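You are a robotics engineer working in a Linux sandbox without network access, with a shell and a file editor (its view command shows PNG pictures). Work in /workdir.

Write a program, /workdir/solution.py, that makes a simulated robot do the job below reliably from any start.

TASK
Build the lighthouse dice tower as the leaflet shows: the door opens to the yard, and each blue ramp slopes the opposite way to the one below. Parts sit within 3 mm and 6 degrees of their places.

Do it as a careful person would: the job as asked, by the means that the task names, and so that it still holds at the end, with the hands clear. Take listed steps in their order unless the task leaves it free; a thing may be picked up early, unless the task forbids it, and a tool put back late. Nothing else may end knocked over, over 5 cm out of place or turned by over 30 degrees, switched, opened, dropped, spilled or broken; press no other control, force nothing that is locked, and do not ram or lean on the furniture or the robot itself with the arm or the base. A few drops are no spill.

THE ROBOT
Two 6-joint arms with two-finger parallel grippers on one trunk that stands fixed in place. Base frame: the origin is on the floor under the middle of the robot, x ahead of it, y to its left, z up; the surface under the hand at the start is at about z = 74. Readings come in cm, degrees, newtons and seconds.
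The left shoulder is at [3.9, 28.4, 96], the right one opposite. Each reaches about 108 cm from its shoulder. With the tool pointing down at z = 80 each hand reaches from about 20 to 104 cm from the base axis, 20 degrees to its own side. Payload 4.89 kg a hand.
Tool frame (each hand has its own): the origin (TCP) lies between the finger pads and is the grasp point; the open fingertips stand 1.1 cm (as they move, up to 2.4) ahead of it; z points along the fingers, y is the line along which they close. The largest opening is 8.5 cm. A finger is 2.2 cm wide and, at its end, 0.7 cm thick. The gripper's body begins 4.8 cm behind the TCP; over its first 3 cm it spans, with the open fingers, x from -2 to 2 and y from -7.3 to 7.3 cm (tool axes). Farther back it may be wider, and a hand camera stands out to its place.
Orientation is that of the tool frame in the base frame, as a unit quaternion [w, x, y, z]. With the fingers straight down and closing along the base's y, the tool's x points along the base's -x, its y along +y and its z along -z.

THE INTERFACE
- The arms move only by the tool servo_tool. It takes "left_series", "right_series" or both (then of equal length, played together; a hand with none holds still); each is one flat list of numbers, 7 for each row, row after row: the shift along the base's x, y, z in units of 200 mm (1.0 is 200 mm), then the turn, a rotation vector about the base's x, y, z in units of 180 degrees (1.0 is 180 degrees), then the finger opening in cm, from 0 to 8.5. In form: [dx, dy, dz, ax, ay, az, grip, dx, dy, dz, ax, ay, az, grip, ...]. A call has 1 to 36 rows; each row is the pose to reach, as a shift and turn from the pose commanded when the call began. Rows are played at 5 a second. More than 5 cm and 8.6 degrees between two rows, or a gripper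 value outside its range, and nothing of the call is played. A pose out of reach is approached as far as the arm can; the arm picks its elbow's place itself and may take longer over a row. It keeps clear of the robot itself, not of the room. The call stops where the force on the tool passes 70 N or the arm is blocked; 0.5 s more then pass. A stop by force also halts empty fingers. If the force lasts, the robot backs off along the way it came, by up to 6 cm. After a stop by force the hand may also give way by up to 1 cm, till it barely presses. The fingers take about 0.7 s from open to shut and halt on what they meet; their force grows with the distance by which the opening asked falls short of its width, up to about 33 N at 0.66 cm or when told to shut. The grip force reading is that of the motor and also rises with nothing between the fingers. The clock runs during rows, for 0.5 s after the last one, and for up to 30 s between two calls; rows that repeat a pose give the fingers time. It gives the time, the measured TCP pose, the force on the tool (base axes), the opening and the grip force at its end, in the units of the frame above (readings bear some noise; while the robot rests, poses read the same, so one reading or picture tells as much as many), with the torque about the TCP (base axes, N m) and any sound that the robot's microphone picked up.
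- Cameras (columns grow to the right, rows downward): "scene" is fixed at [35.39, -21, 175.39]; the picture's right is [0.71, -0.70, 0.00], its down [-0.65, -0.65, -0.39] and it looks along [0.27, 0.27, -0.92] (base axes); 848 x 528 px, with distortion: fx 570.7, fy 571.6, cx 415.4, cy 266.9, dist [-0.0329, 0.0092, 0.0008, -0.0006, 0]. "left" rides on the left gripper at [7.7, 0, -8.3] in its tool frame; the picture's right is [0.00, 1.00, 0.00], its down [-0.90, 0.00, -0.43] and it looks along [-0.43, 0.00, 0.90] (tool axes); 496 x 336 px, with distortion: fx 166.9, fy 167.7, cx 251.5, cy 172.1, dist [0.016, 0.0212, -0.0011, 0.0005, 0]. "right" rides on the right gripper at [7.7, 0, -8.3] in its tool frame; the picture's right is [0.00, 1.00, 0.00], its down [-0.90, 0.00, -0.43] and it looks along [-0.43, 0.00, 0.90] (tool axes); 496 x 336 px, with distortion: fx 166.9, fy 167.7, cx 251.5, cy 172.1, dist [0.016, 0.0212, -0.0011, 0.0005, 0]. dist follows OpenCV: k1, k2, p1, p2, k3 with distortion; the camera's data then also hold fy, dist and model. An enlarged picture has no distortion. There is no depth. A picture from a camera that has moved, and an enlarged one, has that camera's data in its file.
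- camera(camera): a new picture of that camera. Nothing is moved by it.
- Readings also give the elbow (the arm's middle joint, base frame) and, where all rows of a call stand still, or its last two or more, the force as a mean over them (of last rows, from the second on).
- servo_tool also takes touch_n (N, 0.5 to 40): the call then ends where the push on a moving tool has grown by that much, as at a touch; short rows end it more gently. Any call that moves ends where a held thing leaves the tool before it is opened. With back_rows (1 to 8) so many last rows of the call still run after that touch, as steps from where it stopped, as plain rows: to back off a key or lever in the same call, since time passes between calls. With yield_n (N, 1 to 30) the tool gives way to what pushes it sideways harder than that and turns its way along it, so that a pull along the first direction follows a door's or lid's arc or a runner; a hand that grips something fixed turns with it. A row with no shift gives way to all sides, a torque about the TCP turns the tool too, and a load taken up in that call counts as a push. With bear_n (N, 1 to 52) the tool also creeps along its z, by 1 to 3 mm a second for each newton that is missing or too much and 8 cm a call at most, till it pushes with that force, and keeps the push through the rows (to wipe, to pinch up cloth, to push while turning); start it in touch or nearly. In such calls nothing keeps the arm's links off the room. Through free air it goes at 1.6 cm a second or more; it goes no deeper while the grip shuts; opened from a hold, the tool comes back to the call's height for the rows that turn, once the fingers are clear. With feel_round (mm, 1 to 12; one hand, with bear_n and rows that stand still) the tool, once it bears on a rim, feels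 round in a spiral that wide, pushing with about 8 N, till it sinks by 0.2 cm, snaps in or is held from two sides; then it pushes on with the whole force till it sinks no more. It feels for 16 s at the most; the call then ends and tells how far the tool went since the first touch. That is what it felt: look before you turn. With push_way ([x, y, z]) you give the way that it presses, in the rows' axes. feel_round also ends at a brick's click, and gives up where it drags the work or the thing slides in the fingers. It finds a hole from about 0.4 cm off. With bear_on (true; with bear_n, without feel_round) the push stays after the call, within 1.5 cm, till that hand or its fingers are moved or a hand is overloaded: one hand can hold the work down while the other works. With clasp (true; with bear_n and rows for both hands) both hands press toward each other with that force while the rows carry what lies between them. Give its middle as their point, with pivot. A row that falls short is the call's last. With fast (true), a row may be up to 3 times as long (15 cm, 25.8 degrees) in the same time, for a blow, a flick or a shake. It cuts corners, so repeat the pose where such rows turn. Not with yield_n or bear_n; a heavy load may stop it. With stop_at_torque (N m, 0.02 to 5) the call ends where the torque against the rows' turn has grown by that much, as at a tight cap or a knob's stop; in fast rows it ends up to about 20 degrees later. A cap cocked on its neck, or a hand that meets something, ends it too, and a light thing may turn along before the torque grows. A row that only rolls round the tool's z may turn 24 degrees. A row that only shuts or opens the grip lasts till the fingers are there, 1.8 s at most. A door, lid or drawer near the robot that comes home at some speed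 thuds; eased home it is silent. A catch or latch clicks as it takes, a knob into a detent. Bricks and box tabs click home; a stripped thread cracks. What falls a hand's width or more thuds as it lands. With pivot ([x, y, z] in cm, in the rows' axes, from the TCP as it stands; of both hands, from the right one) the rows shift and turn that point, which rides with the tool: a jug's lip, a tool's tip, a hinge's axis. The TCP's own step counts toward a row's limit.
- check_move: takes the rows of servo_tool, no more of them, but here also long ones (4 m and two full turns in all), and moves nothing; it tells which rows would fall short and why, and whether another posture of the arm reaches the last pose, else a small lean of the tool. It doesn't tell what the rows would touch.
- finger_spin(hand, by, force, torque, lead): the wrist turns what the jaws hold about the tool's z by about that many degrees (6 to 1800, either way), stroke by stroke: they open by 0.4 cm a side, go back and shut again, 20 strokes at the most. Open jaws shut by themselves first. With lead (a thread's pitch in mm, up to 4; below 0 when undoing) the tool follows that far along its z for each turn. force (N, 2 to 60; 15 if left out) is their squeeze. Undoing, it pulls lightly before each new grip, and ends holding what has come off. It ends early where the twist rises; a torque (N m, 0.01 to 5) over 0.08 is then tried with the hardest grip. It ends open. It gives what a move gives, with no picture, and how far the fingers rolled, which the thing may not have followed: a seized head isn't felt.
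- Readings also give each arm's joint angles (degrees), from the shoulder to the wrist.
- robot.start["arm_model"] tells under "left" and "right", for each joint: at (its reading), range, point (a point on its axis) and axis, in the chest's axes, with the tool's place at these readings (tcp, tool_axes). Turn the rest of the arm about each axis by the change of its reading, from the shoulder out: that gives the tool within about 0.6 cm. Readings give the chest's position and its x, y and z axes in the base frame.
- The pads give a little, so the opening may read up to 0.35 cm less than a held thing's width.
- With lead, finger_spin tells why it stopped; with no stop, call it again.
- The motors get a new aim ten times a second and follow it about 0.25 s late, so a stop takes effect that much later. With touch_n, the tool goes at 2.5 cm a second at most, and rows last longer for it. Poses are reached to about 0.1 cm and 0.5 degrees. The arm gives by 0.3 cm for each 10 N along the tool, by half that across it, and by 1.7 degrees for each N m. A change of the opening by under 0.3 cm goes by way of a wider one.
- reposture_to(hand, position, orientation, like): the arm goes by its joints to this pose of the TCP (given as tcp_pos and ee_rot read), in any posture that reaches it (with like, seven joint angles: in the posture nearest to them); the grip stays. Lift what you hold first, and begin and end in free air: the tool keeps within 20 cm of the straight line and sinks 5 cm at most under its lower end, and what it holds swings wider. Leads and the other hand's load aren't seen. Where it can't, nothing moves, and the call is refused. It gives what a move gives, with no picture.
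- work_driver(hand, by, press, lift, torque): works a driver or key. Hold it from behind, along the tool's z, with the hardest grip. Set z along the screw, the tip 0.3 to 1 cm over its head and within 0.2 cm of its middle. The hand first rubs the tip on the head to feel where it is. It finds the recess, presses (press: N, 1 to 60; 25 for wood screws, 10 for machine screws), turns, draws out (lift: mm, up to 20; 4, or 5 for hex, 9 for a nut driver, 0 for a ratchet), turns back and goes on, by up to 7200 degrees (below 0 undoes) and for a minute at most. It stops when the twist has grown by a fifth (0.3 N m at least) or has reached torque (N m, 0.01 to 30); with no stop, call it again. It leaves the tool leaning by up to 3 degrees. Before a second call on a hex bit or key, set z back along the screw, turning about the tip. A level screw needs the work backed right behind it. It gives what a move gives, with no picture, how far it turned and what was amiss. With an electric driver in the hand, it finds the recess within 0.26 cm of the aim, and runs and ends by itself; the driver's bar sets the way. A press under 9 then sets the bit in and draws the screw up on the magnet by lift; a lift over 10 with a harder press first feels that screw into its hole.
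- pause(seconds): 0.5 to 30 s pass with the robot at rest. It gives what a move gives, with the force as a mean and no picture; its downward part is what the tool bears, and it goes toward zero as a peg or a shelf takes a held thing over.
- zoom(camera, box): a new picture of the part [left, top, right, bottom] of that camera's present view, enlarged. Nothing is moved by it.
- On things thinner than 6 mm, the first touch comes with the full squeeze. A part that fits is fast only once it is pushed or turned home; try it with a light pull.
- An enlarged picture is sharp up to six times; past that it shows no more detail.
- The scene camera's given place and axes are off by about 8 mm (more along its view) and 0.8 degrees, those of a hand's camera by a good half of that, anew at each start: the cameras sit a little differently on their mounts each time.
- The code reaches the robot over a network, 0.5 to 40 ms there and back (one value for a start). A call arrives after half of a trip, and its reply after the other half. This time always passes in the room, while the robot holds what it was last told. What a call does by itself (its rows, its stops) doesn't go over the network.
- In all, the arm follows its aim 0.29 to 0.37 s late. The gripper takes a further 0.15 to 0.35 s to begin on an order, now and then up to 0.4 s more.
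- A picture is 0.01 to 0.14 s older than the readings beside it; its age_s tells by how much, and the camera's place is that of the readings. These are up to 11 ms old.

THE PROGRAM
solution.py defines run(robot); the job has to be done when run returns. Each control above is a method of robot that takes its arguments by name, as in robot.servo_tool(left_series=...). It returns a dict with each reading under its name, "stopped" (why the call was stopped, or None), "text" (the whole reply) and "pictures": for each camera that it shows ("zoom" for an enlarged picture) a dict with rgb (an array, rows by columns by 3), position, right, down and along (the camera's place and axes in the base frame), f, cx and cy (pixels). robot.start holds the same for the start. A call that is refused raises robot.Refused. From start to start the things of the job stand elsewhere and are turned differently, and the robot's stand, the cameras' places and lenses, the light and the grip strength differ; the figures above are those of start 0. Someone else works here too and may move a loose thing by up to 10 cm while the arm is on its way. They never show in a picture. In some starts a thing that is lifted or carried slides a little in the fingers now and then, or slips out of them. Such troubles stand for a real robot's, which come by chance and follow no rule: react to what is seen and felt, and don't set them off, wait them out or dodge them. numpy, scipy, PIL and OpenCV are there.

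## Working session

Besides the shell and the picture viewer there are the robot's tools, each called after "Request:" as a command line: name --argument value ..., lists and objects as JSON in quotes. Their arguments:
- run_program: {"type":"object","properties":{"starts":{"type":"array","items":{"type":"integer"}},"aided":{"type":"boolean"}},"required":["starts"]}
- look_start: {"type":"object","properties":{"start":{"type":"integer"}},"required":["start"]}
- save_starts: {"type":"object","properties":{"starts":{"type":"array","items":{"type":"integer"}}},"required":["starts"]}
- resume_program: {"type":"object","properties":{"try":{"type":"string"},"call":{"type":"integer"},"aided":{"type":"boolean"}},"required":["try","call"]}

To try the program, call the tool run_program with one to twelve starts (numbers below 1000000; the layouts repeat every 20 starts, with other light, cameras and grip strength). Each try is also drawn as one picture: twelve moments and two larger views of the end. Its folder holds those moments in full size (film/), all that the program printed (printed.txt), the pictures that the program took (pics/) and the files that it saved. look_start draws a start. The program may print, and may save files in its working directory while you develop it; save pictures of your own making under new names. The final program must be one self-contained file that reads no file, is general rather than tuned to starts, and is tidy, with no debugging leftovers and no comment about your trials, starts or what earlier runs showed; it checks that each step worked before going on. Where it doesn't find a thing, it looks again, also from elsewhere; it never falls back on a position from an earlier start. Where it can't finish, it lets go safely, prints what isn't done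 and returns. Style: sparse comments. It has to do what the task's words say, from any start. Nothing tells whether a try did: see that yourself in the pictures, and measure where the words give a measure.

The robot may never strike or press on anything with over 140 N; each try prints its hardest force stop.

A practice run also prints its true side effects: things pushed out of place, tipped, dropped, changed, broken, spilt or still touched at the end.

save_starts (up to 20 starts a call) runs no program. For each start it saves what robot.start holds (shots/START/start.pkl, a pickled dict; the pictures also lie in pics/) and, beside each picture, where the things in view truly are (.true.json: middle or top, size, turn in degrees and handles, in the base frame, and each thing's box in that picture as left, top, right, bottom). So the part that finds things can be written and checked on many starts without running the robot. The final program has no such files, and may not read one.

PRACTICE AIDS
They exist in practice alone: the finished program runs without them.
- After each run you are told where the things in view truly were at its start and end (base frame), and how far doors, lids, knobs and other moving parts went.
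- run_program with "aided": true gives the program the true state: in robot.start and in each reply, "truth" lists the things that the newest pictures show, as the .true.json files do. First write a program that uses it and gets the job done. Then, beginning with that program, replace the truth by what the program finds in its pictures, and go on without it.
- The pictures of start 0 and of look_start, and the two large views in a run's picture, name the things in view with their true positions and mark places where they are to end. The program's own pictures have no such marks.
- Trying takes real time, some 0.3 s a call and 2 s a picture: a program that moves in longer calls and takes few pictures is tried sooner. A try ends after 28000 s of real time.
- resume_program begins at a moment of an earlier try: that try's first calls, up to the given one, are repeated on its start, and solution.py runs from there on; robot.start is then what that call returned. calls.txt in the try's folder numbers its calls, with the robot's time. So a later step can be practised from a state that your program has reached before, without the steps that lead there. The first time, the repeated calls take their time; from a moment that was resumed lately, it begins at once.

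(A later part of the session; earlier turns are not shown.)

```bash
cd /workdir && wc -l src/* && cat mk.sh && cat src/a_geom.py src/b_see.py
```

```text
  300 src/a_geom.py
  316 src/b_see.py
  169 src/c_arm.py
  625 src/d_task.py
   72 src/z_debug.py
 1482 total
#!/bin/sh
cd /workdir
if [ "$1" = final ]; then cat src/[a-y]_*.py > solution.py; else cat src/*.py > solution.py; fi
python3 -m py_compile solution.py && wc -l solution.py
"""Builds the lighthouse dice tower. Lengths are in cm, angles in degrees, poses are 4 x 4 matrices."""
from collections import Counter
from contextlib import suppress
from functools import partial
from itertools import product

import cv2
import numpy as np
from numpy.linalg import inv, norm
from scipy.spatial import ConvexHull
from scipy.spatial.distance import cdist
from scipy.spatial.transform import Rotation

HANDS = ('left', 'right')
UP = np.array([0., 0., 1.])


# ---------------------------------------------------------------- geometry

def rigid(shift=(0, 0, 0), turn=(0, 0, 0)):
    pose = np.eye(4)
    pose[:3, :3] = Rotation.from_rotvec(turn, degrees=True).as_matrix()
    pose[:3, 3] = shift
    return pose


def spin(x=0, y=0, z=0):
    return rigid(turn=(x, y, z))


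def placed(pose, position):
    pose = pose.copy()
    pose[:3, 3] = position
    return pose


def shifted(pose, shift):
    return placed(pose, pose[:3, 3] + shift)


def apply(pose, points):
    return np.asarray(points) @ pose[:3, :3].T + pose[:3, 3]


def turn_between(a, b):
    return Rotation.from_matrix(b[:3, :3] @ a[:3, :3].T).as_rotvec(degrees=True)


def distance(a, b):
    return norm(a[:3, 3] - b[:3, 3])


def tilt(pose):
    return np.degrees(np.arccos(np.clip(pose[2, 2], -1, 1)))


def bearing(vector):
    return np.degrees(np.arctan2(vector[1], vector[0]))


def wrap(angle):
    return (angle + 180) % 360 - 180


def ramp(value, low, high):
    return np.clip((value - low) / (high - low), 0, 1)


def swing_and_twist(pose):
    """Splits an orientation into a turn about the vertical and the least turn that then tilts it."""
    axis = np.cross(UP, pose[:3, 2])
    swing = axis / max(norm(axis), 1e-9) * tilt(pose)
    return swing, bearing((rigid(turn=-swing) @ pose)[:3, 0])


def levelled(pose):
    return rigid(pose[:3, 3], (0, 0, swing_and_twist(pose)[1]))


FLIP = spin(y=180)


# ---------------------------------------------------------------- shapes

BLUE, FELT, GREEN, RED, YELLOW, WOOD, GREY, WHITE, BLACK = range(9)
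SIGHTS = np.array([[np.sqrt(1 - z * z) * np.cos(2.4 * i), np.sqrt(1 - z * z) * np.sin(2.4 * i), z]
                   for i, z in enumerate(np.linspace(-.998, .998, 500))], np.float32)


def loop(corners):
    return list(zip(corners, corners[1:] + corners[:1]))


def square(width, z):
    return loop([(x * width / 2, y * width / 2, z) for x, y in ((1, -1), (1, 1), (-1, 1), (-1, -1))])


def posts(width, z0, z1):
    return [(low[0], high[0]) for low, high in zip(square(width, z0), square(width, z1))]


def ring(radius, z, count=24):
    return [(radius * np.cos(a), radius * np.sin(a), z) for a in np.arange(count) * 2 * np.pi / count]


def circle(radius, z):
    return loop(ring(radius / np.cos(np.pi / 24), z))


def block(x0, x1, y0, y1, z0, z1):
    return list(product((x0, x1), (y0, y1), (z0, z1)))


def tube(outer, inner, z0, z1):
    o, i = outer / 2, inner / 2
    return [block(i, o, -o, o, z0, z1), block(-o, -i, -o, o, z0, z1),
            block(-o, o, i, o, z0, z1), block(-o, o, -o, -i, z0, z1)]


def dots(lines, colour, shares=(.15, .5, .85)):
    return [(np.add(a, np.subtract(b, a) * s), colour) for a, b in lines for s in shares]


def wedge(x0, x1, z0, z1, width=3.58):
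    near, far = ([(x0, y, z0), (x0, y, z1), (x1, y, z0)] for y in (-width / 2, width / 2))
    across = [(np.add(near[a], np.subtract(near[b], near[a]) * s), np.add(far[a], np.subtract(far[b], far[a]) * s))
              for a, b, shares in ((1, 2, (.2, .5, .8)), (1, 0, (.15, .35))) for s in shares]
    return loop(near) + loop(far) + list(zip(near, far)), near + far, dots(across, BLUE)


def faces_of(solids):
    faces = [np.unique(ConvexHull(np.array(s, float)).equations.round(5), axis=0) for s in solids]
    padded = np.tile([0., 0., 0., -1.], (len(faces), max(map(len, faces)), 1))
    for row, own in zip(padded, faces):
        row[:len(own)] = own
    return padded


def in_sight(points, eye, faces):
    start = faces[..., :3] @ points.T + faces[..., 3:] + .015
    rate = faces[..., :3] @ (eye - points).T
    cut = -start / np.where(abs(rate) < 1e-9, 1e-9, rate)
    enter, leave = np.where(rate <= -1e-9, cut, 0).max(1), np.where(rate > -1e-9, cut, 1).min(1)
    return ~(np.maximum(enter, 0) < leave).any(0)


class Shape:
    """Edges, convex solids and coloured spots of a thing. A colour ~c stands for any colour but c."""

    def __init__(self, name, lines, solids, spots, alike=(0,), outlines=(), bulk=None, step=.3):
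        self.name = name
        self.alike = [spin(z=a) for a in alike]
        self.faces = faces_of(solids)
        self.corners = np.concatenate(solids).astype(float)
        self.low, self.high = self.corners.min(0), self.corners.max(0)
        self.middle = (self.low + self.high) / 2
        self.boxes = np.array([(np.min(s, 0), np.max(s, 0)) for s in bulk or [self.corners]], float)
        samples = []
        for a, b, normal in [(a, b, (0, 0, 0)) for a, b in lines] + list(outlines):
            along = np.subtract(b, a)
            count = max(1, round(norm(along) / step))
            samples += [(a + along * (i + .5) / count, along / norm(along), normal) for i in range(count)]
        self.points, self.tangents, self.normals = np.array(samples).transpose(1, 0, 2)
        self.spots = np.array([s[0] for s in spots], float)
        self.colours = np.array([s[1] for s in spots])
        self.sparse = np.arange(1, len(samples), 3)
        self.edge_sight = np.array([self.edges_seen(self.middle + 60 * s, self.sparse) for s in SIGHTS], np.float32)
        self.spot_sight = np.array([in_sight(self.spots, self.middle + 60 * s, self.faces) for s in SIGHTS],
                                   np.float32)

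    def edges_seen(self, eye, which=slice(None)):
        rays = eye - self.points[which]
        grazing = abs((rays * self.normals[which]).sum(1)) < .13 * norm(rays, axis=1)
        return grazing & in_sight(self.points[which], eye, self.faces)

    def centre(self, pose):
        return apply(pose, self.middle)

    def resting(self, pose, position):
        """The pose turned alike whose middle is over the position and whose lowest point is at its height."""
        pose = placed(pose, (0, 0, 0))
        return placed(pose, np.subtract(position, (*self.centre(pose)[:2], apply(pose, self.corners)[:, 2].min())))

    def nearest_alike(self, pose, other):
        if self is LAMP:
            return pose @ spin(z=swing_and_twist(inv(pose) @ other)[1])
        return min((pose @ a for a in self.alike), key=lambda p: norm(turn_between(p, other)))


QUARTERS = (0, 90, 180, 270)


def storey(name, rim, wall, height=4., door=False):
    outer, inner = 5.18, 4.42
    lines = square(outer, height) + square(inner, height) + posts(outer, 0, height)
    lines += square(outer, 0)[door:] + square(inner, 0)[door:]
    solids = tube(outer, inner, 0, height)
    spots = dots(square(4.8, height) + square(4.8, 0)[door:], rim) + dots(square(7, height), ~rim)
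    for width, z in product((outer,) if door else (outer, inner), (.8, 2.4 if door else 3.2)):
        spots += dots(square(width, z)[door:], wall, (.3, .7))
    if door:
        lines += loop([(outer / 2, y, z) for y, z in ((1.6, 0), (1.6, 3.2), (-1.6, 3.2), (-1.6, 0))])[:3]
        solids[:1] = [block(inner / 2, outer / 2, *span) for span in
                      ((-2, 2, 3.2, height), (1.6, 2.3, 0, height), (-2.3, -1.6, 0, height))]
        spots += dots(square(outer, .8)[:1] + square(outer, 2.4)[:1], ~wall, (.3, .5, .7))
    return Shape(name, lines, solids, spots, (0,) if door else QUARTERS)


def ramp_deck():
    edges, slope, blue = wedge(-1.79, -.08, .62, 3.3)
    lines = square(5.77, .5) + square(5.77, 1.3) + posts(5.77, .5, 1.3) + edges
    lines += square(4.28, 1.3) + square(4.28, 1.8) + square(3.62, 1.8) + square(4.28, 0) + square(3.62, 0)
    wood = dots(square(5.1, 1.3) + square(5.1, .5) + square(3.95, 1.8)[:1], WOOD)
    solids = tube(5.77, 3.62, .5, 1.3) + tube(4.28, 3.62, 0, 1.8) + [slope]
    bulk = [block(-2.9, 2.9, -2.9, 2.9, 0, 1.3), block(-2.15, 2.15, -2.15, 2.15, 0, 3.3)]
    return Shape('ramp deck', lines, solids, blue + wood, bulk=bulk)


def gallery():
    lines = [line for z in (.55, 1.37, 2.28, 2.6) for line in square(5.96, z)] + posts(5.96, .55, 2.6)
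    lines += square(5.42, 2.6) + square(5.42, 2.28) + square(3.07, 1.39) + square(3.09, 0) + square(4.28, 0)
    solids = tube(5.96, 3.09, .55, 1.37) + tube(4.28, 3.09, 0, .55) + tube(5.96, 5.42, 2.28, 2.6)
    spots = dots(square(4.2, 1.37) + square(5.7, 2.6) + square(5.1, .55) + square(5.96, .9), BLACK)
    return Shape('black gallery', lines, solids, spots + dots(square(7.6, 1.3), ~BLACK), QUARTERS)


def lamp_room():
    lines = circle(2.58, 5.2) + circle(2.28, 5.2) + circle(2.58, 4.2) + circle(1.88, .58) + circle(1.88, 3.4)
    outlines = [(a, b, n) for a, b, n in zip(ring(1.88, .5), ring(1.88, 3.4), ring(1, 0))]
    outlines += [(a, b, n) for a, b, n in zip(ring(2.58, 4.2), ring(2.58, 5.2), ring(1, 0))]
    solids = [ring(2.58, 5.2) + ring(2.58, 4.2) + ring(1.88, 3.4), ring(1.88, 3.4) + ring(1.88, .5),
              ring(1.5, .5, 8) + ring(1.5, 0, 8)]
    spots = [(p, RED) for p in ring(2.4, 5.2, 12) + ring(1.8, 5.2, 12) + ring(2.58, 4.7, 12)]
    spots += [(p, YELLOW) for p in ring(1.88, 1, 12) + ring(1.88, 2.4, 12)]
    spots += [(p, ~RED) for p in ring(3.4, 5.2, 12)]
    return Shape('lamp room', lines, solids, spots, range(0, 360, 45), outlines)


def dice_yard():
    edges, slope, _ = wedge(-1.8, 1.8, 1.9, 3.9)
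    lines = square(4.28, 1.9) + square(4.28, 1.4) + edges + [((3.5, -4.9, 1.4), (3.5, 4.9, 1.4))]
    lines += loop([(3.5, 5.48, 1.4), (-4.48, 5.48, 1.4), (-4.48, -5.48, 1.4), (3.5, -5.48, 1.4)])[:3]
    for x, y, z in ((15.48, 5.48, 2.75), (14.9, 4.9, 2.75), (14.9, 4.9, 1.4)):
        lines += loop([(3.5, y, z), (x, y, z), (x, -y, z), (3.5, -y, z)])[:3]
    solids = [block(-4.48, 15.48, -5.48, 5.48, 0, 1.4), block(-2.14, 2.14, -2.14, 2.14, 1.4, 1.9), slope,
              block(3.5, 15.48, 4.9, 5.48, 1, 2.75), block(3.5, 15.48, -5.48, -4.9, 1, 2.75),
              block(14.9, 15.48, -5.48, 5.48, 1, 2.75)]
    spots = dots([((x, -4.5, 1.4), (x, 4.5, 1.4)) for x in (4.5, 7.5, 10.5, 13.5)], FELT)
    spots += dots([((-4, y, 1.4), (3.4, y, 1.4)) for y in (-4.5, -3, 3, 4.5)], WOOD)
    return Shape('dice yard', lines, solids, spots, bulk=solids)


def leaflet():
    def outline(margin):
        return loop([(0, y * (21 - margin), z)
                     for y, z in ((1, margin), (-1, margin), (-1, 29.7 - margin), (1, 29.7 - margin))])

    shares = np.linspace(.03, .97, 12)
    spots = dots(outline(1) + outline(2.5), GREY, shares) + dots(outline(-1.5)[:1], ~GREY, shares)
    spots += dots([((0, y, 0), (0, y, 5)) for y in (-22.5, 22.5)], ~GREY)
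    return Shape('leaflet', outline(0), [block(0, 3, -21, 21, 0, 29.7)], spots, step=.6)


def tub():
    def outline(x, y, z):
        return loop([(x, -y, z), (x, y, z), (-x, y, z), (-x, -y, z)])

    lines = [(np.add(a, np.subtract(b, a) * .15), np.add(a, np.subtract(b, a) * .85))
             for a, b in outline(15, 11.1, 4.5)]
    shares = np.linspace(.15, .85, 6)
    spots = dots(outline(14.3, 10.4, 4.5) + outline(12, 8, 2), ~WOOD, shares)
    spots += dots(outline(16.5, 9, 4.5)[::2], WOOD, shares)
    return Shape('tub', lines, [block(-15, 15, -11.1, 11.1, 0, 4.5)], spots, step=.6)


DOOR_STOREY = storey('green door storey', GREEN, GREEN, 5., door=True)
WHITE_STOREY, RED_STOREY = storey('white storey', WHITE, GREY), storey('red storey', RED, RED)
DECK, GALLERY, LAMP, YARD, LEAFLET, TUB = ramp_deck(), gallery(), lamp_room(), dice_yard(), leaflet(), tub()
LEAFLET_LEAN = spin(y=27)

# The leaflet's steps, each with its turn on the yard: local +x is the way a door opens or a ramp descends.
STEPS = [(DOOR_STOREY, 0), (DECK, 180), (WHITE_STOREY, 0), (DECK, 0), (RED_STOREY, 0), (DECK, 180),
         (WHITE_STOREY, 0), (GALLERY, 0), (LAMP, 0)]
RISE = {YARD: 1.4, DOOR_STOREY: 4.5, DECK: 1.3, WHITE_STOREY: 3.5, RED_STOREY: 3.5, GALLERY: .85}
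WIDTH = {DOOR_STOREY: 5.2, WHITE_STOREY: 5.2, RED_STOREY: 5.2, DECK: 5.8, GALLERY: 6., LAMP: 5.2}
LIP = .5


class Thing:
    def __init__(self, shape, pose):
        self.shape, self.pose, self.door_found = shape, pose, False

    @property
    def centre(self):
        return self.shape.centre(self.pose)

    def gap(self, balls):
        local = apply(inv(self.pose), balls[:, :3])[:, None]
        beyond = np.maximum(self.shape.boxes[:, 0] - local, local - self.shape.boxes[:, 1])
        return (norm(beyond.clip(0), axis=2) + beyond.max(2).clip(None, 0) - balls[:, 3:]).min()


# ---------------------------------------------------------------- pictures

def sample(image, pixels):
    pixels = np.asarray(pixels, np.float32)
    return cv2.remap(image, pixels[..., 0], pixels[..., 1], cv2.INTER_LINEAR)


def blur(image, sigma):
    return cv2.GaussianBlur(image, (0, 0), sigma)


def camera_pose(picture):
    axes = np.transpose([picture['right'], picture['down'], picture['along']])
    return rigid(picture['position'], Rotation.from_matrix(axes).as_rotvec(degrees=True))


def white_balance(rgb):
    """Gains that give the wooden table its usual tint."""
    logs = np.log(blur(rgb.astype(np.float32), 2) + 4).reshape(-1, 3)
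    a, b = logs[:, 0] - logs[:, 1], logs[:, 2] - logs[:, 1]
    wood = (a > .02) & (a < .35) & (b < -.08) & (abs(b + 1.7 * a) < .2) & (logs[:, 1] > np.median(logs[:, 1]))
    if wood.mean() < .05:
        return np.ones(3)
    return np.exp(np.clip((.16 - np.median(a[wood]), 0, -.3 - np.median(b[wood])), -.12, .12))


class View:
    """An enlarged picture. Its scale is in pixels per cm at the things of interest."""

    def __init__(self, picture, depth, mount, blockers=(), gains=1.):
        self.given, self.mount, self.blockers = camera_pose(picture), mount, list(blockers)
        self.focal, self.centre = picture['f'], np.array([picture['cx'], picture['cy']])
        self.scale = self.focal / depth
        rgb = (picture['rgb'] * gains).astype(np.float32)
        self.size = np.array(rgb.shape[1::-1])
        self.image = blur(rgb, max(.6, self.scale / 45))
        self.shrink = min(1, 9 / self.scale)
        small = cv2.resize(rgb, None, fx=self.shrink, fy=self.shrink, interpolation=cv2.INTER_AREA)
        logs, scale = np.log(blur(small, .5) + 4), self.scale * self.shrink
        self.colours = self.colour_maps(logs, scale)
        gx, gy = (cv2.Sobel(logs, cv2.CV_32F, *order, scale=1 / 8) for order in ((1, 0), (0, 1)))
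        lean = (gy * gy - gx * gx).sum(2), -2 * (gx * gy).sum(2)
        lean = [a / (np.hypot(*lean) + .006) for a in lean]
        self.grain = {width: [blur(a, width * scale) for a in lean] for width in (.12, .28, .7)}

    @staticmethod
    def colour_maps(logs, scale):
        a, b, light = logs[..., 0] - logs[..., 1], logs[..., 2] - logs[..., 1], logs[..., 1]
        above = light - blur(light, 2.5 * scale)
        grey = ramp(np.hypot(1.3 * a, b), .3, .15)
        sliver = ramp(b - a / 2 - blur(b - a / 2, scale), .15, .4) * ramp(b - a / 2, .05, .25)
        return [np.maximum(ramp(b, .35, .55) * ramp(-a, .05, .25), sliver),
                ramp(b, .15, .3) * ramp(-a, .25, .4),
                ramp(np.minimum(-a, -b), .03, .22),
                ramp(np.minimum(a, a - b), .35, .6),
                ramp(-b - abs(a), .4, .65),
                ramp(a, .02, .1) * ramp(-b, .08, .2) * ramp(abs(b + 1.7 * a), .4, .2),
                grey,
                ramp(np.hypot(1.3 * a, b), .45, .25) * ramp(above, 0, .25),
                grey * ramp(above, .5, .1)]

    @property
    def pose(self):
        return self.given @ self.mount

    def pixels(self, local):
        return local[..., :2] / np.maximum(local[..., 2:], .1) * self.focal + self.centre

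    def project(self, points):
        return self.pixels(apply(inv(self.pose), points))

    def holds(self, pixels, margin=3):
        return ((pixels > margin) & (pixels < self.size - 1 - margin)).all(-1)

    def colour(self, kind):
        return self.colours[kind] if kind >= 0 else 1 - self.colours[~kind]

    def look_up(self, maps, x, y):
        """The maps' values along the rays (x, y, 1), and whether those lie in the picture."""
        u, v = (a * float(self.focal * self.shrink) + float((c + .5) * self.shrink - .5)
                for a, c in zip((x, y), self.centre))
        inside = (u > 1) & (v > 1) & (u < maps[0].shape[1] - 2) & (v < maps[0].shape[0] - 2)
        return [cv2.remap(m, u, v, cv2.INTER_LINEAR) for m in maps], inside

    def value_at(self, image, points):
        x, y, z = apply(inv(self.pose), points).T[:, None].astype(np.float32)
        return self.look_up([image], x / z, y / z)[0][0][0]

    def open_to(self, points):
        clear = self.holds(self.project(points))
        for faces, pose in self.blockers:
            clear &= in_sight(apply(inv(pose), points), apply(inv(pose), self.pose[:3, 3]), faces)
        return clear


def rate(shape, poses, views, width):
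    """How well each of many poses suits the blurred edges and the colours of the pictures."""
    kinds = np.unique(shape.colours)
    edge, colour = np.zeros((2, len(poses))), np.zeros((2, len(poses), len(kinds)))
    points, tangents, spots = (np.c_[a, np.full(len(a), w)].T.astype(np.float32) for a, w in
                               ((shape.points[shape.sparse], 1), (shape.tangents[shape.sparse], 0), (shape.spots, 1)))
    for view, first in product(views, range(0, len(poses), 500)):
        batch = slice(first, first + 500)
        local = (inv(view.pose) @ poses[batch])[:, :3].astype(np.float32)
        eyes = -(local[:, :, :3] * local[:, :, 3:]).sum(1) - shape.middle.astype(np.float32)
        sight = (eyes @ SIGHTS.T).argmax(1)
        (x, y, z), (dx, dy, dz), (sx, sy, sz) = ((local.transpose(1, 0, 2).reshape(-1, 4) @ a).reshape(3, len(local), -1)
                                                 for a in (points, tangents, spots))
        x, y, sx, sy = x / z, y / z, sx / sz, sy / sz
        dx, dy = dx - dz * x, dy - dz * y
        (along, askew), inside = view.look_up(view.grain[width], x, y)
        seen = shape.edge_sight[sight] * inside
        edge[0, batch] += (seen * (along * (dx * dx - dy * dy) + askew * 2 * dx * dy)).sum(1)
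        edge[1, batch] += (seen * (dx * dx + dy * dy)).sum(1)
        seen = shape.spot_sight[sight]
        for k, kind in enumerate(kinds):
            own = shape.colours == kind
            (value,), inside = view.look_up([view.colour(kind)], sx[:, own], sy[:, own])
            colour[:, batch, k] += (seen[:, own] * inside * value).sum(1), (seen[:, own] * inside).sum(1)
    return (edge[0] / (edge[1] + 10) + .1).clip(0) * agreement((colour[0] + .4) / (colour[1] + .8))


def agreement(shares):
    return (shares.prod(-1) * shares.min(-1)) ** (1 / (shares.shape[-1] + 1))


def match_edges(shape, pose, view, reach):
    """Seeks each visible edge point across its edge. Gives points, normals, offsets in pixels and weights."""
    local = inv(view.pose) @ pose
    which = shape.edges_seen(inv(local)[:3, 3]) & view.open_to(apply(pose, shape.points))
    points = shape.points[which]
    if len(points) < 2:
        return np.zeros((0, 3)), np.zeros((0, 2)), np.zeros(0), np.zeros(0)
    pixels = view.pixels(apply(local, points))
    along = view.pixels(apply(local, points + .01 * shape.tangents[which])) - pixels
    length = norm(along, axis=1) + 1e-9
    along /= length[:, None]
    across = along[:, ::-1] * (1, -1)
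    reach = max(2., reach * view.scale)
    steps = np.arange(-np.ceil(reach) - 1.5, np.ceil(reach) + 2, .5)
    line = pixels[:, None] + across[:, None] * steps[:, None]
    profile = np.mean([sample(view.image, line + along[:, None] * k * max(1, .05 * view.scale))
                       for k in range(-2, 3)], axis=0)
    slope = norm((profile[:, 2:] - profile[:, :-2]) / (profile.mean(1, keepdims=True) + 10), axis=2)
    slope *= max(1, view.scale / 15)
    before, here, after, steps = slope[:, :-2], slope[:, 1:-1], slope[:, 2:], steps[2:-2]
    merit = (here > before) * (here >= after) * np.sqrt(here) * np.exp(-(steps / reach) ** 2 * 1.5)
    pick = np.arange(len(points)), merit.argmax(1)
    bend = np.minimum(before[pick] - 2 * here[pick] + after[pick], -1e-9)
    offsets = steps[pick[1]] + np.clip(.25 * (before[pick] - after[pick]) / bend, -.5, .5)
    weights = (merit[pick] > 0) * ramp(here[pick], .02, .12) * ramp(length * 100 / view.scale, .1, .6)
    return points, across, offsets, weights


LOOSE = np.array([3, 3, 3, 20, 20, 20.])
STANDING = np.array([3, 3, 3, .01, .01, 20.])


def fit(shape, pose, views, reaches=(.3, .2, .15, .1, .1, .07, .07), spread=LOOSE, mounts=()):
    """Draws the shape's edges onto those in the pictures. The given camera mounts are corrected with it."""
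    prior = 1 / (np.r_[spread, [.7] * 6 * len(mounts)].reshape(-1, 2, 3) * [[1], [np.pi / 180]]).ravel() ** 2
    moved = np.zeros(len(prior))
    for reach in reaches:
        matches = []
        for view in views:
            points, across, offsets, weights = match_edges(shape, pose, view, reach)
            local = inv(view.pose) @ pose
            at = apply(local, points)
            pull = np.c_[across, -(across * at[:, :2]).sum(1) / at[:, 2]] * view.focal / at[:, 2:]
            own = pull @ local[:3, :3]
            rows = [own, np.cross(points - shape.middle, own)]
            rows += [-np.c_[pull, np.cross(at, pull)] * (mount is view.mount) for mount in mounts]
            matches.append((np.hstack(rows), offsets, weights, np.full(len(at), max(.6, reach * view.scale / 3))))
        rows, offsets, weights, bounds = map(np.concatenate, zip(*matches))
        step = np.zeros(len(prior))
        for slack in (2, 1.4, 1, 1):
            trust = weights / (1 + ((offsets - rows @ step) / (slack * bounds)) ** 2) ** 2 / (3 * bounds) ** 2
            step = np.linalg.solve(rows.T * trust @ rows + np.diag(prior), rows.T @ (trust * offsets) - prior * moved)
        moved += step
        changes = [rigid(s[:3], np.degrees(s[3:])) for s in step.reshape(-1, 6)]
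        pose = pose @ rigid(shape.middle) @ changes[0] @ rigid(-shape.middle)
        for mount, change in zip(mounts, changes[1:]):
            mount[:] = mount @ change
    return pose


def likeness(shape, pose, views):
    """From 0 to 1: the share of the edges that are there, lessened where the colours do not agree."""
    found, total, values = 0, 15, {}
    for view in views:
        points, _, offsets, weights = match_edges(shape, pose, view, .1)
        pixels = view.project(apply(pose, points)) / view.scale
        shares = 1 / np.exp(-(cdist(pixels, pixels) / .12) ** 2).sum(1)
        found += (shares * weights * np.exp(-(offsets / max(1, .06 * view.scale)) ** 2)).sum()
        total += shares.sum()
        eye = apply(inv(pose), view.pose[:3, 3])
        if shape is not YARD:
            total += (shape.edges_seen(eye) & ~view.holds(view.project(apply(pose, shape.points)))).sum()
        spots = apply(pose, shape.spots)
        seen = view.open_to(spots) & in_sight(shape.spots, eye, shape.faces)
        for kind in np.unique(shape.colours[seen]):
            own = spots[seen & (shape.colours == kind)]
            values.setdefault(kind, [.5]).extend(view.value_at(view.colour(kind), own))
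    colours = agreement(np.array([np.mean(v) for v in values.values()] or [0]))
    return found / total * np.sqrt(colours)


def jitter(shape, pose, views, spread, widths=(.28, .28, .28, .12, .12), count=300):
    """Homes in on the best pose nearby by drawing ever tighter clouds of poses."""
    draws = np.random.default_rng(0)
    mean, cover = np.zeros(6), np.diag(np.square(spread))
    for width in widths:
        steps = draws.multivariate_normal(mean, cover, count)
        steps[0] = mean
        poses = np.tile(pose, (count, 1, 1))
        poses[:, :3, :3] = Rotation.from_rotvec(steps[:, 3:], degrees=True).as_matrix() @ pose[:3, :3]
        poses[:, :3, 3] = shape.centre(pose) + steps[:, :3] - poses[:, :3, :3] @ shape.middle
        order = np.argsort(-rate(shape, poses, views, width))[:count // 12]
        mean, cover = steps[order].mean(0), .2 * cover + np.cov(steps[order].T)
    return poses[order[0]]


def polish(shape, pose, views, hops=0):
    """The best pose near a rough one, and its likeness. A ramp is tried facing all four ways."""
    def better(best, start, reaches=(.3, .2, .15, .1, .1, .07, .07)):
        tried = fit(shape, start, views, reaches)
        return max(best, (tried, likeness(shape, tried, views)), key=lambda found: found[1])

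    best = better((pose, -1), jitter(shape, pose, views, (.4, .4, .4, 6, 6, 6)))
    if tilt(pose) < 25:
        best = better(best, jitter(shape, levelled(pose), views, (.4, .4, .4, 0, 0, 6)))
    for step in np.random.default_rng(0).normal(size=(hops, 7)) * (.15, .15, .1, 6, 6, 1, .03):
        start = best[0] @ rigid(UP * shape.high + step[:3], step[3:6]) @ rigid(-UP * shape.high)
        best = better(best, shifted(start, (shape.centre(start) - views[0].pose[:3, 3]) * step[6]))
    if shape is DECK:
        for start in [best[0] @ spin(z=a) for a in QUARTERS[1:]]:
            best = better(best, start, (.15, .1, .07))
    return best


def doorway(pose, view):
    """By how much both jambs are greener than the gap, if the door of the storey faces +x."""
    points = [(2.59, side * y, z) for side in (-1, 1) for y in (2.05, 1.1) for z in np.linspace(.7, 1.7, 7)]
    logs = np.log(sample(view.image, view.project(apply(pose, points))[None])[0] + 4)
    green = (logs @ (-.5, 1, -.5)).reshape(2, 2, -1)
    return np.median(green[:, 0] - green[:, 1], axis=1).min()


def on_its_side(shape):
    return [spin(y=79 if shape is LAMP else 90) @ spin(z=a) for a in range(0, 360 // len(shape.alike), 90)]


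def postures(shape, tumbled):
    """The ways in which a loose part may rest on the table, each with its turns about the vertical."""
    lying = on_its_side(shape) if tumbled or shape is LAMP else []
    if tumbled and shape not in (WHITE_STOREY, RED_STOREY):
        lying.append(spin(y=159) if shape is DECK else FLIP)
    upright = [spin(z=a) for a in range(0, 360 // len(shape.alike), 15)]
    return [upright] + [[spin(z=a) @ rest for a in range(0, 360, 15)] for rest in lying]


def spread_over(shape, orientations, positions):
    poses = np.tile([shape.resting(o, (0, 0, 0)) for o in orientations], (len(positions), 1, 1, 1))
    poses[..., :3, 3] += positions[:, None]
    return poses.reshape(-1, 4, 4)


def grid(x0, x1, y0, y1, step, z):
    x, y = np.meshgrid(np.arange(x0, x1 + 1e-6, step), np.arange(y0, y1 + 1e-6, step))
    return np.c_[x.ravel(), y.ravel(), np.full(x.size, z)]


def peaks(shape, poses, scores, count, apart=3.5):
    centres = poses[:, :3, :3] @ shape.middle + poses[:, :3, 3]
    scores, best = scores.copy(), []
    while len(best) < count and len(scores) and scores.max() > .06:
        k = scores.argmax()
        best.append(poses[k])
        scores[norm(centres - centres[k], axis=1) < apart] = 0
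    return best


def grounded(shape, pose, view, table):
    """Slides a pose along the line of sight until it rests on the table or on something flat."""
    ray = shape.centre(pose) - view.pose[:3, 3]
    height = apply(pose, shape.corners)[:, 2].min() - table
    return shifted(pose, ray / ray[2] * (np.clip(height, 0, 1.5) - height))


def search(shape, view, positions, count, tumbled, hops=0):
    """Candidates (pose, likeness) for a part that rests near one of the positions."""
    positions = positions[view.holds(view.project(positions + UP * shape.middle[2]), 2 * view.scale)]
    for kind in np.unique(shape.colours[shape.colours >= 0]):
        if len(positions) and kind != YELLOW:
            nearby = blur(view.colour(kind), 1.8 * view.scale * view.shrink)
            positions = positions[view.value_at(nearby, positions + UP * shape.middle[2]) > .035]
    found = []
    for orientations in postures(shape, tumbled) if len(positions) else []:
        poses = spread_over(shape, orientations, positions)
        found += [polish(shape, pose, [view], hops)
                  for pose in peaks(shape, poses, rate(shape, poses, [view], .28), count)]
    return [(pose, score * (1 if tilt(pose) < 30 else .9)) for pose, score in found]


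def search_large(shape, views, positions, orientations):
    """The best (pose, rating) of a thing on the table that may span several pictures."""
    if not len(positions):
        return None, 0
    poses = np.tile(orientations, (len(positions), 1, 1, 1))
    poses[..., :3, 3] = positions[:, None]
    poses = poses.reshape(-1, 4, 4)
    rough = peaks(shape, poses, rate(shape, poses, views, .7), 4)
    fine = [jitter(shape, p, views, (1, 1, .3, 0, 0, 4), (.7, .7, .7, .28, .28)) for p in rough]
    return max(((p, rate(shape, p[None], views, .28)[0]) for p in fine), key=lambda f: f[1], default=(None, 0))
```

```bash
cd /workdir && cat src/c_arm.py src/z_debug.py; cat sm.py lg.sh
```

```text
# ---------------------------------------------------------------- arms

class Trouble(Exception):
    """A step did not go as planned."""


def tip_ahead(opening):
    return 2.4 - 1.3 * (opening / 8.5) ** 2.4


def finger_blocks(opening):
    tip, half = tip_ahead(opening), opening / 2
    return [b for s in (-1, 1) for b in (block(-1.25, 1.25, s * (half - .12), s * (half + 1.5), tip - 4, tip + .1),
                                         block(-2, 2, s * (half - .5), s * 7.3, -8, tip - 4))]


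def hand_balls(tool, opening):
    """Balls (x, y, z, radius) that cover the fingers, the gripper and its camera."""
    tip, half = tip_ahead(opening), opening / 2
    balls = [(0, 0, -9.5, 4.2), (0, 0, -14, 4.5), (0, 0, -19, 4.8), (5, 0, -12, 2.6)]
    balls += [(0, y, -6.5, 2.1) for y in (-5.2, -2.6, 0, 2.6, 5.2)] + [(8.3, y, -9.8, 2.7) for y in (-.8, .8)]
    for s in (-1, 1):
        balls += [(x, s * (half + .35), tip - .25, .25) for x in (-.85, 0, .85)]
        balls += [(x, s * (half + .7), tip - z, .7) for x in (-.5, .5) for z in (1.3, 2.5)]
        balls.append((0, s * (half + 1.2), -3, 1.6))
    balls = np.array(balls)
    return np.c_[apply(tool, balls[:, :3]), balls[:, 3]]


def backed(tool, length):
    return tool @ rigid((0, 0, -length))


def sweep(start, end, step, stations=(), twist=0.):
    """Poses from start to end by way of stations (position, share of the turn). It twists the way nearer to twist."""
    (swing0, twist0), (swing1, twist1) = swing_and_twist(start @ FLIP), swing_and_twist(end @ FLIP)
    twist += wrap(twist1 - twist0 - twist)
    marks, poses = [np.r_[m] for m in ((start[:3, 3], 0), *stations, (end[:3, 3], 1))], []
    for a, b in zip(marks, marks[1:]):
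        count = int(max(norm((b - a)[:3]) / step, (abs(twist) + norm(swing1 - swing0)) * (b - a)[3] / 7.5)) + 1
        poses += [rigid(m[:3], swing0 + (swing1 - swing0) * m[3]) @ spin(z=twist0 + twist * m[3]) @ FLIP
                  for m in np.linspace(a, b, count + 1)[1:]]
        poses.append(poses[-1])
    return poses


class Arm:
    def __init__(self, robot, hand):
        self.robot, self.hand, self.reply = robot, hand, robot.start
        self.side = 1 if hand == 'left' else -1
        self.grip, self.load = 8.5, None
        model, chest = robot.start['arm_model'][hand], rigid(robot.start['chest position'])
        chest[:3, :3] = np.transpose(robot.start['chest axes'])
        self.used = norm(model['axis'], axis=1) > .5
        axes = np.array(model['axis'])[self.used] @ chest[:3, :3].T
        self.axes, self.pivots = axes / norm(axes, axis=1)[:, None], apply(chest, model['point'])[self.used]
        self.rest, self.limits = np.array(model['at'])[self.used], np.array(model['range'], float)[self.used].T
        self.limits += [[4, 4, 20, 4, 0, 6], [-4, -4, -8, -4, 0, -6]]
        self.limits[:, 4] = 25, 155
        self.rest_pose = placed(self.pose, apply(chest, model['tcp']))
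        self.twists = np.zeros((6, 4, 4))
        self.twists[:, :3, :3] = np.cross(np.eye(3), self.axes[:, None])
        self.twists[:, :3, 3] = np.cross(self.pivots, self.axes)
        self.lens = robot.start['pictures'][hand]
        self.gains = white_balance(self.lens['rgb'])
        self.camera, self.mount = inv(self.pose) @ camera_pose(self.lens), np.eye(4)

    def reading(self, name):
        return self.reply[f'{self.hand}_{name}']

    @property
    def pose(self):
        pose = rigid(self.reading('tcp_pos'))
        pose[:3, :3] = Rotation.from_quat(np.roll(self.reading('ee_rot'), -1)).as_matrix()
        return pose

    @property
    def joints(self):
        return np.array(self.reading('joint angles'))[self.used]

    def forward(self, joints):
        angles = np.radians(joints - self.rest)[:, None, None]
        chain = np.eye(4) + np.sin(angles) * self.twists + (1 - np.cos(angles)) * (self.twists @ self.twists)
        for k in range(1, 6):
            chain[k] = chain[k - 1] @ chain[k]
        axes, pivots = ((chain[:, :3, :3] @ a[..., None])[..., 0] for a in (self.axes, self.pivots))
        return chain[5] @ self.rest_pose, axes, pivots + chain[:, :3, 3]

    def solve(self, pose, seed=None):
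        """Joint angles for a tool pose in the usual posture, or None. With a seed, the wrist may not unwind."""
        joints = seed
        if seed is None:
            swing = bearing(pose[:3, 3] - self.pivots[0]) - bearing(self.rest_pose[:3, 3] - self.pivots[0])
            twist = swing_and_twist(pose @ inv(self.rest_pose))[1] - swing
            joints = self.rest + (swing * self.axes[0, 2], 0, 0, 0, 0, twist * self.axes[5, 2])
        for _ in range(16):
            now, axes, pivots = self.forward(joints)
            error = np.r_[(pose[:3, 3] - now[:3, 3]) / 30, np.radians(turn_between(now, pose))]
            if norm(error) < .002:
                if seed is None:
                    joints[5] = wrap(joints[5])
                return joints if ((joints > self.limits[0]) & (joints < self.limits[1])).all() else None
            slopes = np.vstack([np.cross(axes, now[:3, 3] - pivots).T / 30, axes.T])
            step = np.degrees(np.linalg.solve(slopes.T @ slopes + 1e-3 * np.eye(6), slopes.T @ error))
            joints = joints + step * min(1, 25 / abs(step).max())
        return None

    def link_balls(self, joints):
        """Balls that cover the forearm (the first five) and the wrist."""
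        _, axes, pivots = self.forward(joints)
        forearm = np.linspace(pivots[2], pivots[3], 5)
        wrist = [pivots[4], pivots[4] - 3 * axes[4] * self.side, (pivots[3] + pivots[4]) / 2]
        return np.c_[np.vstack([forearm, wrist, pivots[4] + 10 * axes[4] * self.side]), np.full(9, 5.2)]

    def play(self, poses, grip=None, touch=None):
        """Runs through the poses. Tells whether it got to the end without a touch."""
        self.grip = self.grip if grip is None else float(min(grip, 8.5))
        for first in range(0, len(poses), 22):
            start, rows = self.pose, []
            for pose in poses[first:first + 22]:
                rows += [*(pose[:3, 3] - start[:3, 3]) / 20, *turn_between(start, pose) / 180, self.grip]
            self.reply = self.robot.servo_tool(**{f'{self.hand}_series': [float(r) for r in rows]},
                                               **({'touch_n': touch} if touch else {}))
            if self.load and self.reading('opening') < WIDTH[self.load.shape] - .8:
                raise Trouble(f'the {self.load.shape.name} slipped out')
            if touch and self.reply['stopped']:
                return False
            if distance(self.pose, pose) > 1.5 or norm(turn_between(self.pose, pose)) > 6:
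                raise Trouble(f'the {self.hand} arm did not get through')
        return True

    def glide(self, end, step=3., touch=None):
        return self.play(sweep(self.pose, end, step), touch=touch)

    def settle(self, goal, tolerance=.03):
        for _ in range(7):
            error = goal[:3, 3] - self.pose[:3, 3]
            if abs(error[:2]).max() < tolerance and abs(error[2]) < .1 and norm(turn_between(self.pose, goal)) < .4:
                return
            self.glide(goal, 1)

    def set_grip(self, opening):
        self.play([self.pose] * 5, opening)

    def blockers(self, tool, with_load=True):
        fingers = [(faces_of(finger_blocks(self.reading('opening'))), tool)]
        return fingers + ([(self.load.shape.faces, tool @ self.load.pose)] if self.load and with_load else [])

    def zoom_box(self, tool, point, field):
        x, y, depth = apply(inv(tool @ self.camera @ self.mount), point)
        size = np.array(self.lens['rgb'].shape[1::-1])
        centre = np.array([x, y]) / depth * self.lens['f'] + (self.lens['cx'], self.lens['cy'])
        half = np.broadcast_to(field, 2) * self.lens['f'] / depth / 2
        return np.r_[np.maximum(centre - half, 0), np.minimum(centre + half, size)].round(), depth

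    def look(self, point, field, hiding=(), with_load=True):
        """An enlarged picture that spans the field, in cm, around the point."""
        box, depth = self.zoom_box(self.pose, point, field)
        picture = self.robot.zoom(camera=self.hand, box=[int(b) for b in box])['pictures']['zoom']
        blockers = self.blockers(self.pose, with_load) + [(t.shape.faces, t.pose) for t in hiding]
        return View(picture, depth, self.mount, blockers, self.gains)

    def aimed(self, point, length, yaw, lean=0, roll=0, off=24, aside=0):
        """The tool pose that has the point at this length from the camera, off degrees off the fingers' way."""
        turn = spin(z=yaw) @ spin(y=-lean) @ spin(x=roll) @ FLIP
        ray = (spin(y=-off) @ spin(x=aside))[:3, 2]
        return placed(turn, point - apply(turn, self.camera[:3, 3] + ray * length))


# ======== development only
import time as _time, traceback as _tb, pickle as _pk, os as _os
np.set_printoptions(suppress=True, precision=2, linewidth=200)
cv2.setNumThreads(1)
_log = open('log.txt', 'w'); _S = dict(clock=0, n=0, truth={}, calls=0, views=[])
def L(*a): print(f"[{_S['calls']:3d} {_S['clock']:6.1f} {_time.process_time():5.0f}]", *a, file=_log, flush=True)
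def _fmt(p): return f'{p[:3,3]} yaw {swing_and_twist(p)[1]:.1f} tilt {tilt(p):.1f}'
def _draw(view, items, tag):
    im = np.ascontiguousarray(np.clip((view.image[..., ::-1] / 255) ** .75 * 270, 0, 255).astype(np.uint8))
    for sh, p in items:
        W = apply(p, sh.points); ok = sh.edges_seen(apply(inv(p), view.pose[:3, 3])) & view.open_to(W)
        for u in view.project(W[ok]): cv2.circle(im, tuple(np.round(u * 8).astype(int).tolist()), 7, (0, 255, 255), -1, cv2.LINE_AA, 3)
    cv2.putText(im, f"{_S['calls']} {tag}", (4, 16), 0, .5, (255, 0, 255), 1, cv2.LINE_AA)
    cv2.imwrite(f"o{_S['calls']:03d}_{tag.split()[0]}.jpg", im)
class _Spy:
    def __init__(s, r): s.r = r; s.start = r.start; s.Refused = r.Refused
    def __getattr__(s, k):
        def call(**kw):
            _S['calls'] += 1
            o = getattr(s.r, k)(**kw)
            _S['clock'] = o.get('clock', _S['clock'])
            if o.get('truth'): _S['truth'] = o['truth']
            if k == 'zoom': _S['pic'] = o['pictures']['zoom']
            if o.get('stopped') and 'touch_n' not in kw: L('STOPPED', o['stopped'])
            for l in o.get('text', '').split('\n'):
                if 'sound' in l or 'heard' in l: L('SOUND', l)
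            return o
        return call
def _true(c):
    t = sorted([o for o in _S['truth'] if 'size' in o and norm(np.subtract(o['centre'], c)) < 2.5], key=lambda o: norm(c - o['centre']))
    return f"d={c - t[0]['centre']} yaw {t[0]['yaw']} tilt {t[0]['tilt']}" if t else ''
def _wrap(cls, name, after=None, before=None):
    f = getattr(cls, name)
    def g(self, *a, **k):
        if before: before(self, *a, **k)
        try: r = f(self, *a, **k)
        except Exception as e:
            if not getattr(e, 'told', 0):
                e.told = 1; L('TROUBLE in', name, repr(e))
                if 'view' in _S: _draw(_S['view'], [], 'trouble'); _S['views'].append((_S['calls'], 'trouble', 'dice yard', np.eye(4), _S['pic'], _S['view'].focal / _S['view'].scale, _S['view'].mount.copy(), _S['view'].blockers))
            raise
        if after: after(self, r, *a, **k)
        return r
    setattr(cls, name, g)
def _seen(tag, sh, p):
    v = _S['view']; l = likeness(sh, p, [v]); _draw(v, [(sh, p)], f'{tag} {l:.2f}')
    _S['views'].append((_S['calls'], tag, sh.name, p, _S['pic'], v.focal / v.scale, v.mount.copy(), v.blockers))
    return f'like {l:.2f} {_true(sh.centre(p))}'
_wrap(Arm, 'look', lambda s, r, *a, **k: _S.update(view=r))
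_wrap(Arm, 'play', lambda s, r, poses, grip=None, touch=None: touch and not r and L('  touch at', s.pose[:3, 3], 'short', distance(s.pose, poses[-1]).round(2), s.reading('contact_force')))
_wrap(Arm, 'settle', lambda s, r, g, *a: L('  settled', (s.pose[:3, 3] - g[:3, 3]).round(3).tolist(), turn_between(g, s.pose)))
_wrap(Builder, 'calibrate', lambda s, r, *a: L('calibrated', _fmt(s.tower[0].pose), [(m.mount[:3, 3], turn_between(np.eye(4), m.mount)) for m in s.arms], [_fmt(f.pose) for f in s.fixtures]))
_wrap(Builder, 'take_stock', lambda s, r, *a: [L('stock', t.shape.name, _fmt(t.pose)) for t in s.loose[_S['nl']:]], lambda s, *a: _S.update(nl=len(s.loose)))
_wrap(Builder, 'find_tubs', lambda s, r, *a: L('tubs', [_fmt(t.pose) for t in s.tubs]))
_wrap(Builder, 'choose', lambda s, r, sh: L('CHOSE', sh[0].shape.name, _fmt(r[0].pose), r[1].hand, r[2:4], r[4] is not None and _fmt(r[4])))
_wrap(Builder, 'inspect', lambda s, r, arm, p: L(' inspect', r, _fmt(p.pose), _seen('inspect', p.shape, p.pose)))
_wrap(Builder, 'look_around', lambda s, r, p: L(' around', p, _draw(_S['view'], [(t.shape, t.pose) for t in s.loose], 'around')))
_wrap(Builder, 'look_in_hand', lambda s, r, arm, *a: L(' inhand' if r or a else ' inhand SLID', arm.load.centre.round(3).tolist(), _fmt(FLIP @ arm.load.pose), arm.reading('opening'), _seen('hand', arm.load.shape, arm.pose @ arm.load.pose)))
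_wrap(Builder, 'sight_tower', lambda s, r, arm, t: L(' tower', _fmt(s.tower[-1].pose), 'moved', (s.tower[-1].pose - _S['top'])[:3, 3], _seen('tower', s.tower[-1].shape, s.tower[-1].pose)), lambda s, *a: _S.update(top=s.tower[-1].pose))
_wrap(Builder, 'insert', lambda s, r, arm: L(' INSERTED', ((arm.pose @ arm.load.pose)[:3, 3] - s.seat()[:3, 3]), 'q', arm.joints))
_wrap(Builder, 'check_top', lambda s, r, arm: L(' confirm', r, 'levels', len(s.tower) - 1, _fmt(_S['t'].pose), _S['t'].shape is not DOOR_STOREY and _seen('confirm', _S['t'].shape, _S['t'].pose)), lambda s, a: _S.update(t=s.tower[-1]))
_wrap(Builder, 'find_door', lambda s, r, arm, p: L(' door', _fmt(p.pose), doorway(p.pose, _S['view']).round(2), _seen('door', p.shape, p.pose)))
_wrap(Builder, 'review', lambda s, r: L('REVIEWED', len(s.tower) - 1, _fmt(s.tower[0].pose)))
_wrap(Builder, 'set_down', lambda s, r, *a: L('SET DOWN', _fmt(s.loose[-1].pose)))
for _n in ('advance', 'get_bearings', 'free_hands', 'park'): _wrap(Builder, _n)
_run = run
def run(robot):
    try: _run(_Spy(robot))
    except BaseException: L(_tb.format_exc()); raise
    finally: L('END'); _pk.dump(_S['views'], open('views.pkl', 'wb'))
import sys,glob,re,collections
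for run in sorted(glob.glob(f'/workdir/runs/{sys.argv[1]}_start*')):
    L=open(run+'/log.txt').read().split('\n'); n=0; tries=[]; low=[]
    for l in L:
        if 'CHOSE' in l: n=0
        if 'settled' in l: n+=1
        if 'INSERTED' in l: tries.append(n)
        m=re.search(r'\] +(\w+) .*like ([\d.]+)',l)
        if m and float(m[2])<.6 and 'False' not in l: low.append(f"{m[1]}@{l[1:5].split()[0]}:{m[2]}")
    print('==',run.split('start')[1],L[-2][:20],'tries',tries,'low',*low[:8])
    ev=[re.sub(' +',' ',l)[:125] for l in L if re.search('TROUBLE|SOUND|STOPPED|SET DOWN|around|SLID|Traceback|Error|inspect False',l)]
    for l in ev[:int(sys.argv[2]) if len(sys.argv)>2 else 8]: print('    ',l)
#!/bin/sh
# lg.sh run start [from-call] [to-call]
awk -v a=${3:-0} -v b=${4:-9999} '{n=substr($0,2,4)+0} n>=a&&n<=b' /workdir/runs/$1_start$2/log.txt | grep -v 'settled' | sed -e 's/  */ /g' | cut -c1-160
```

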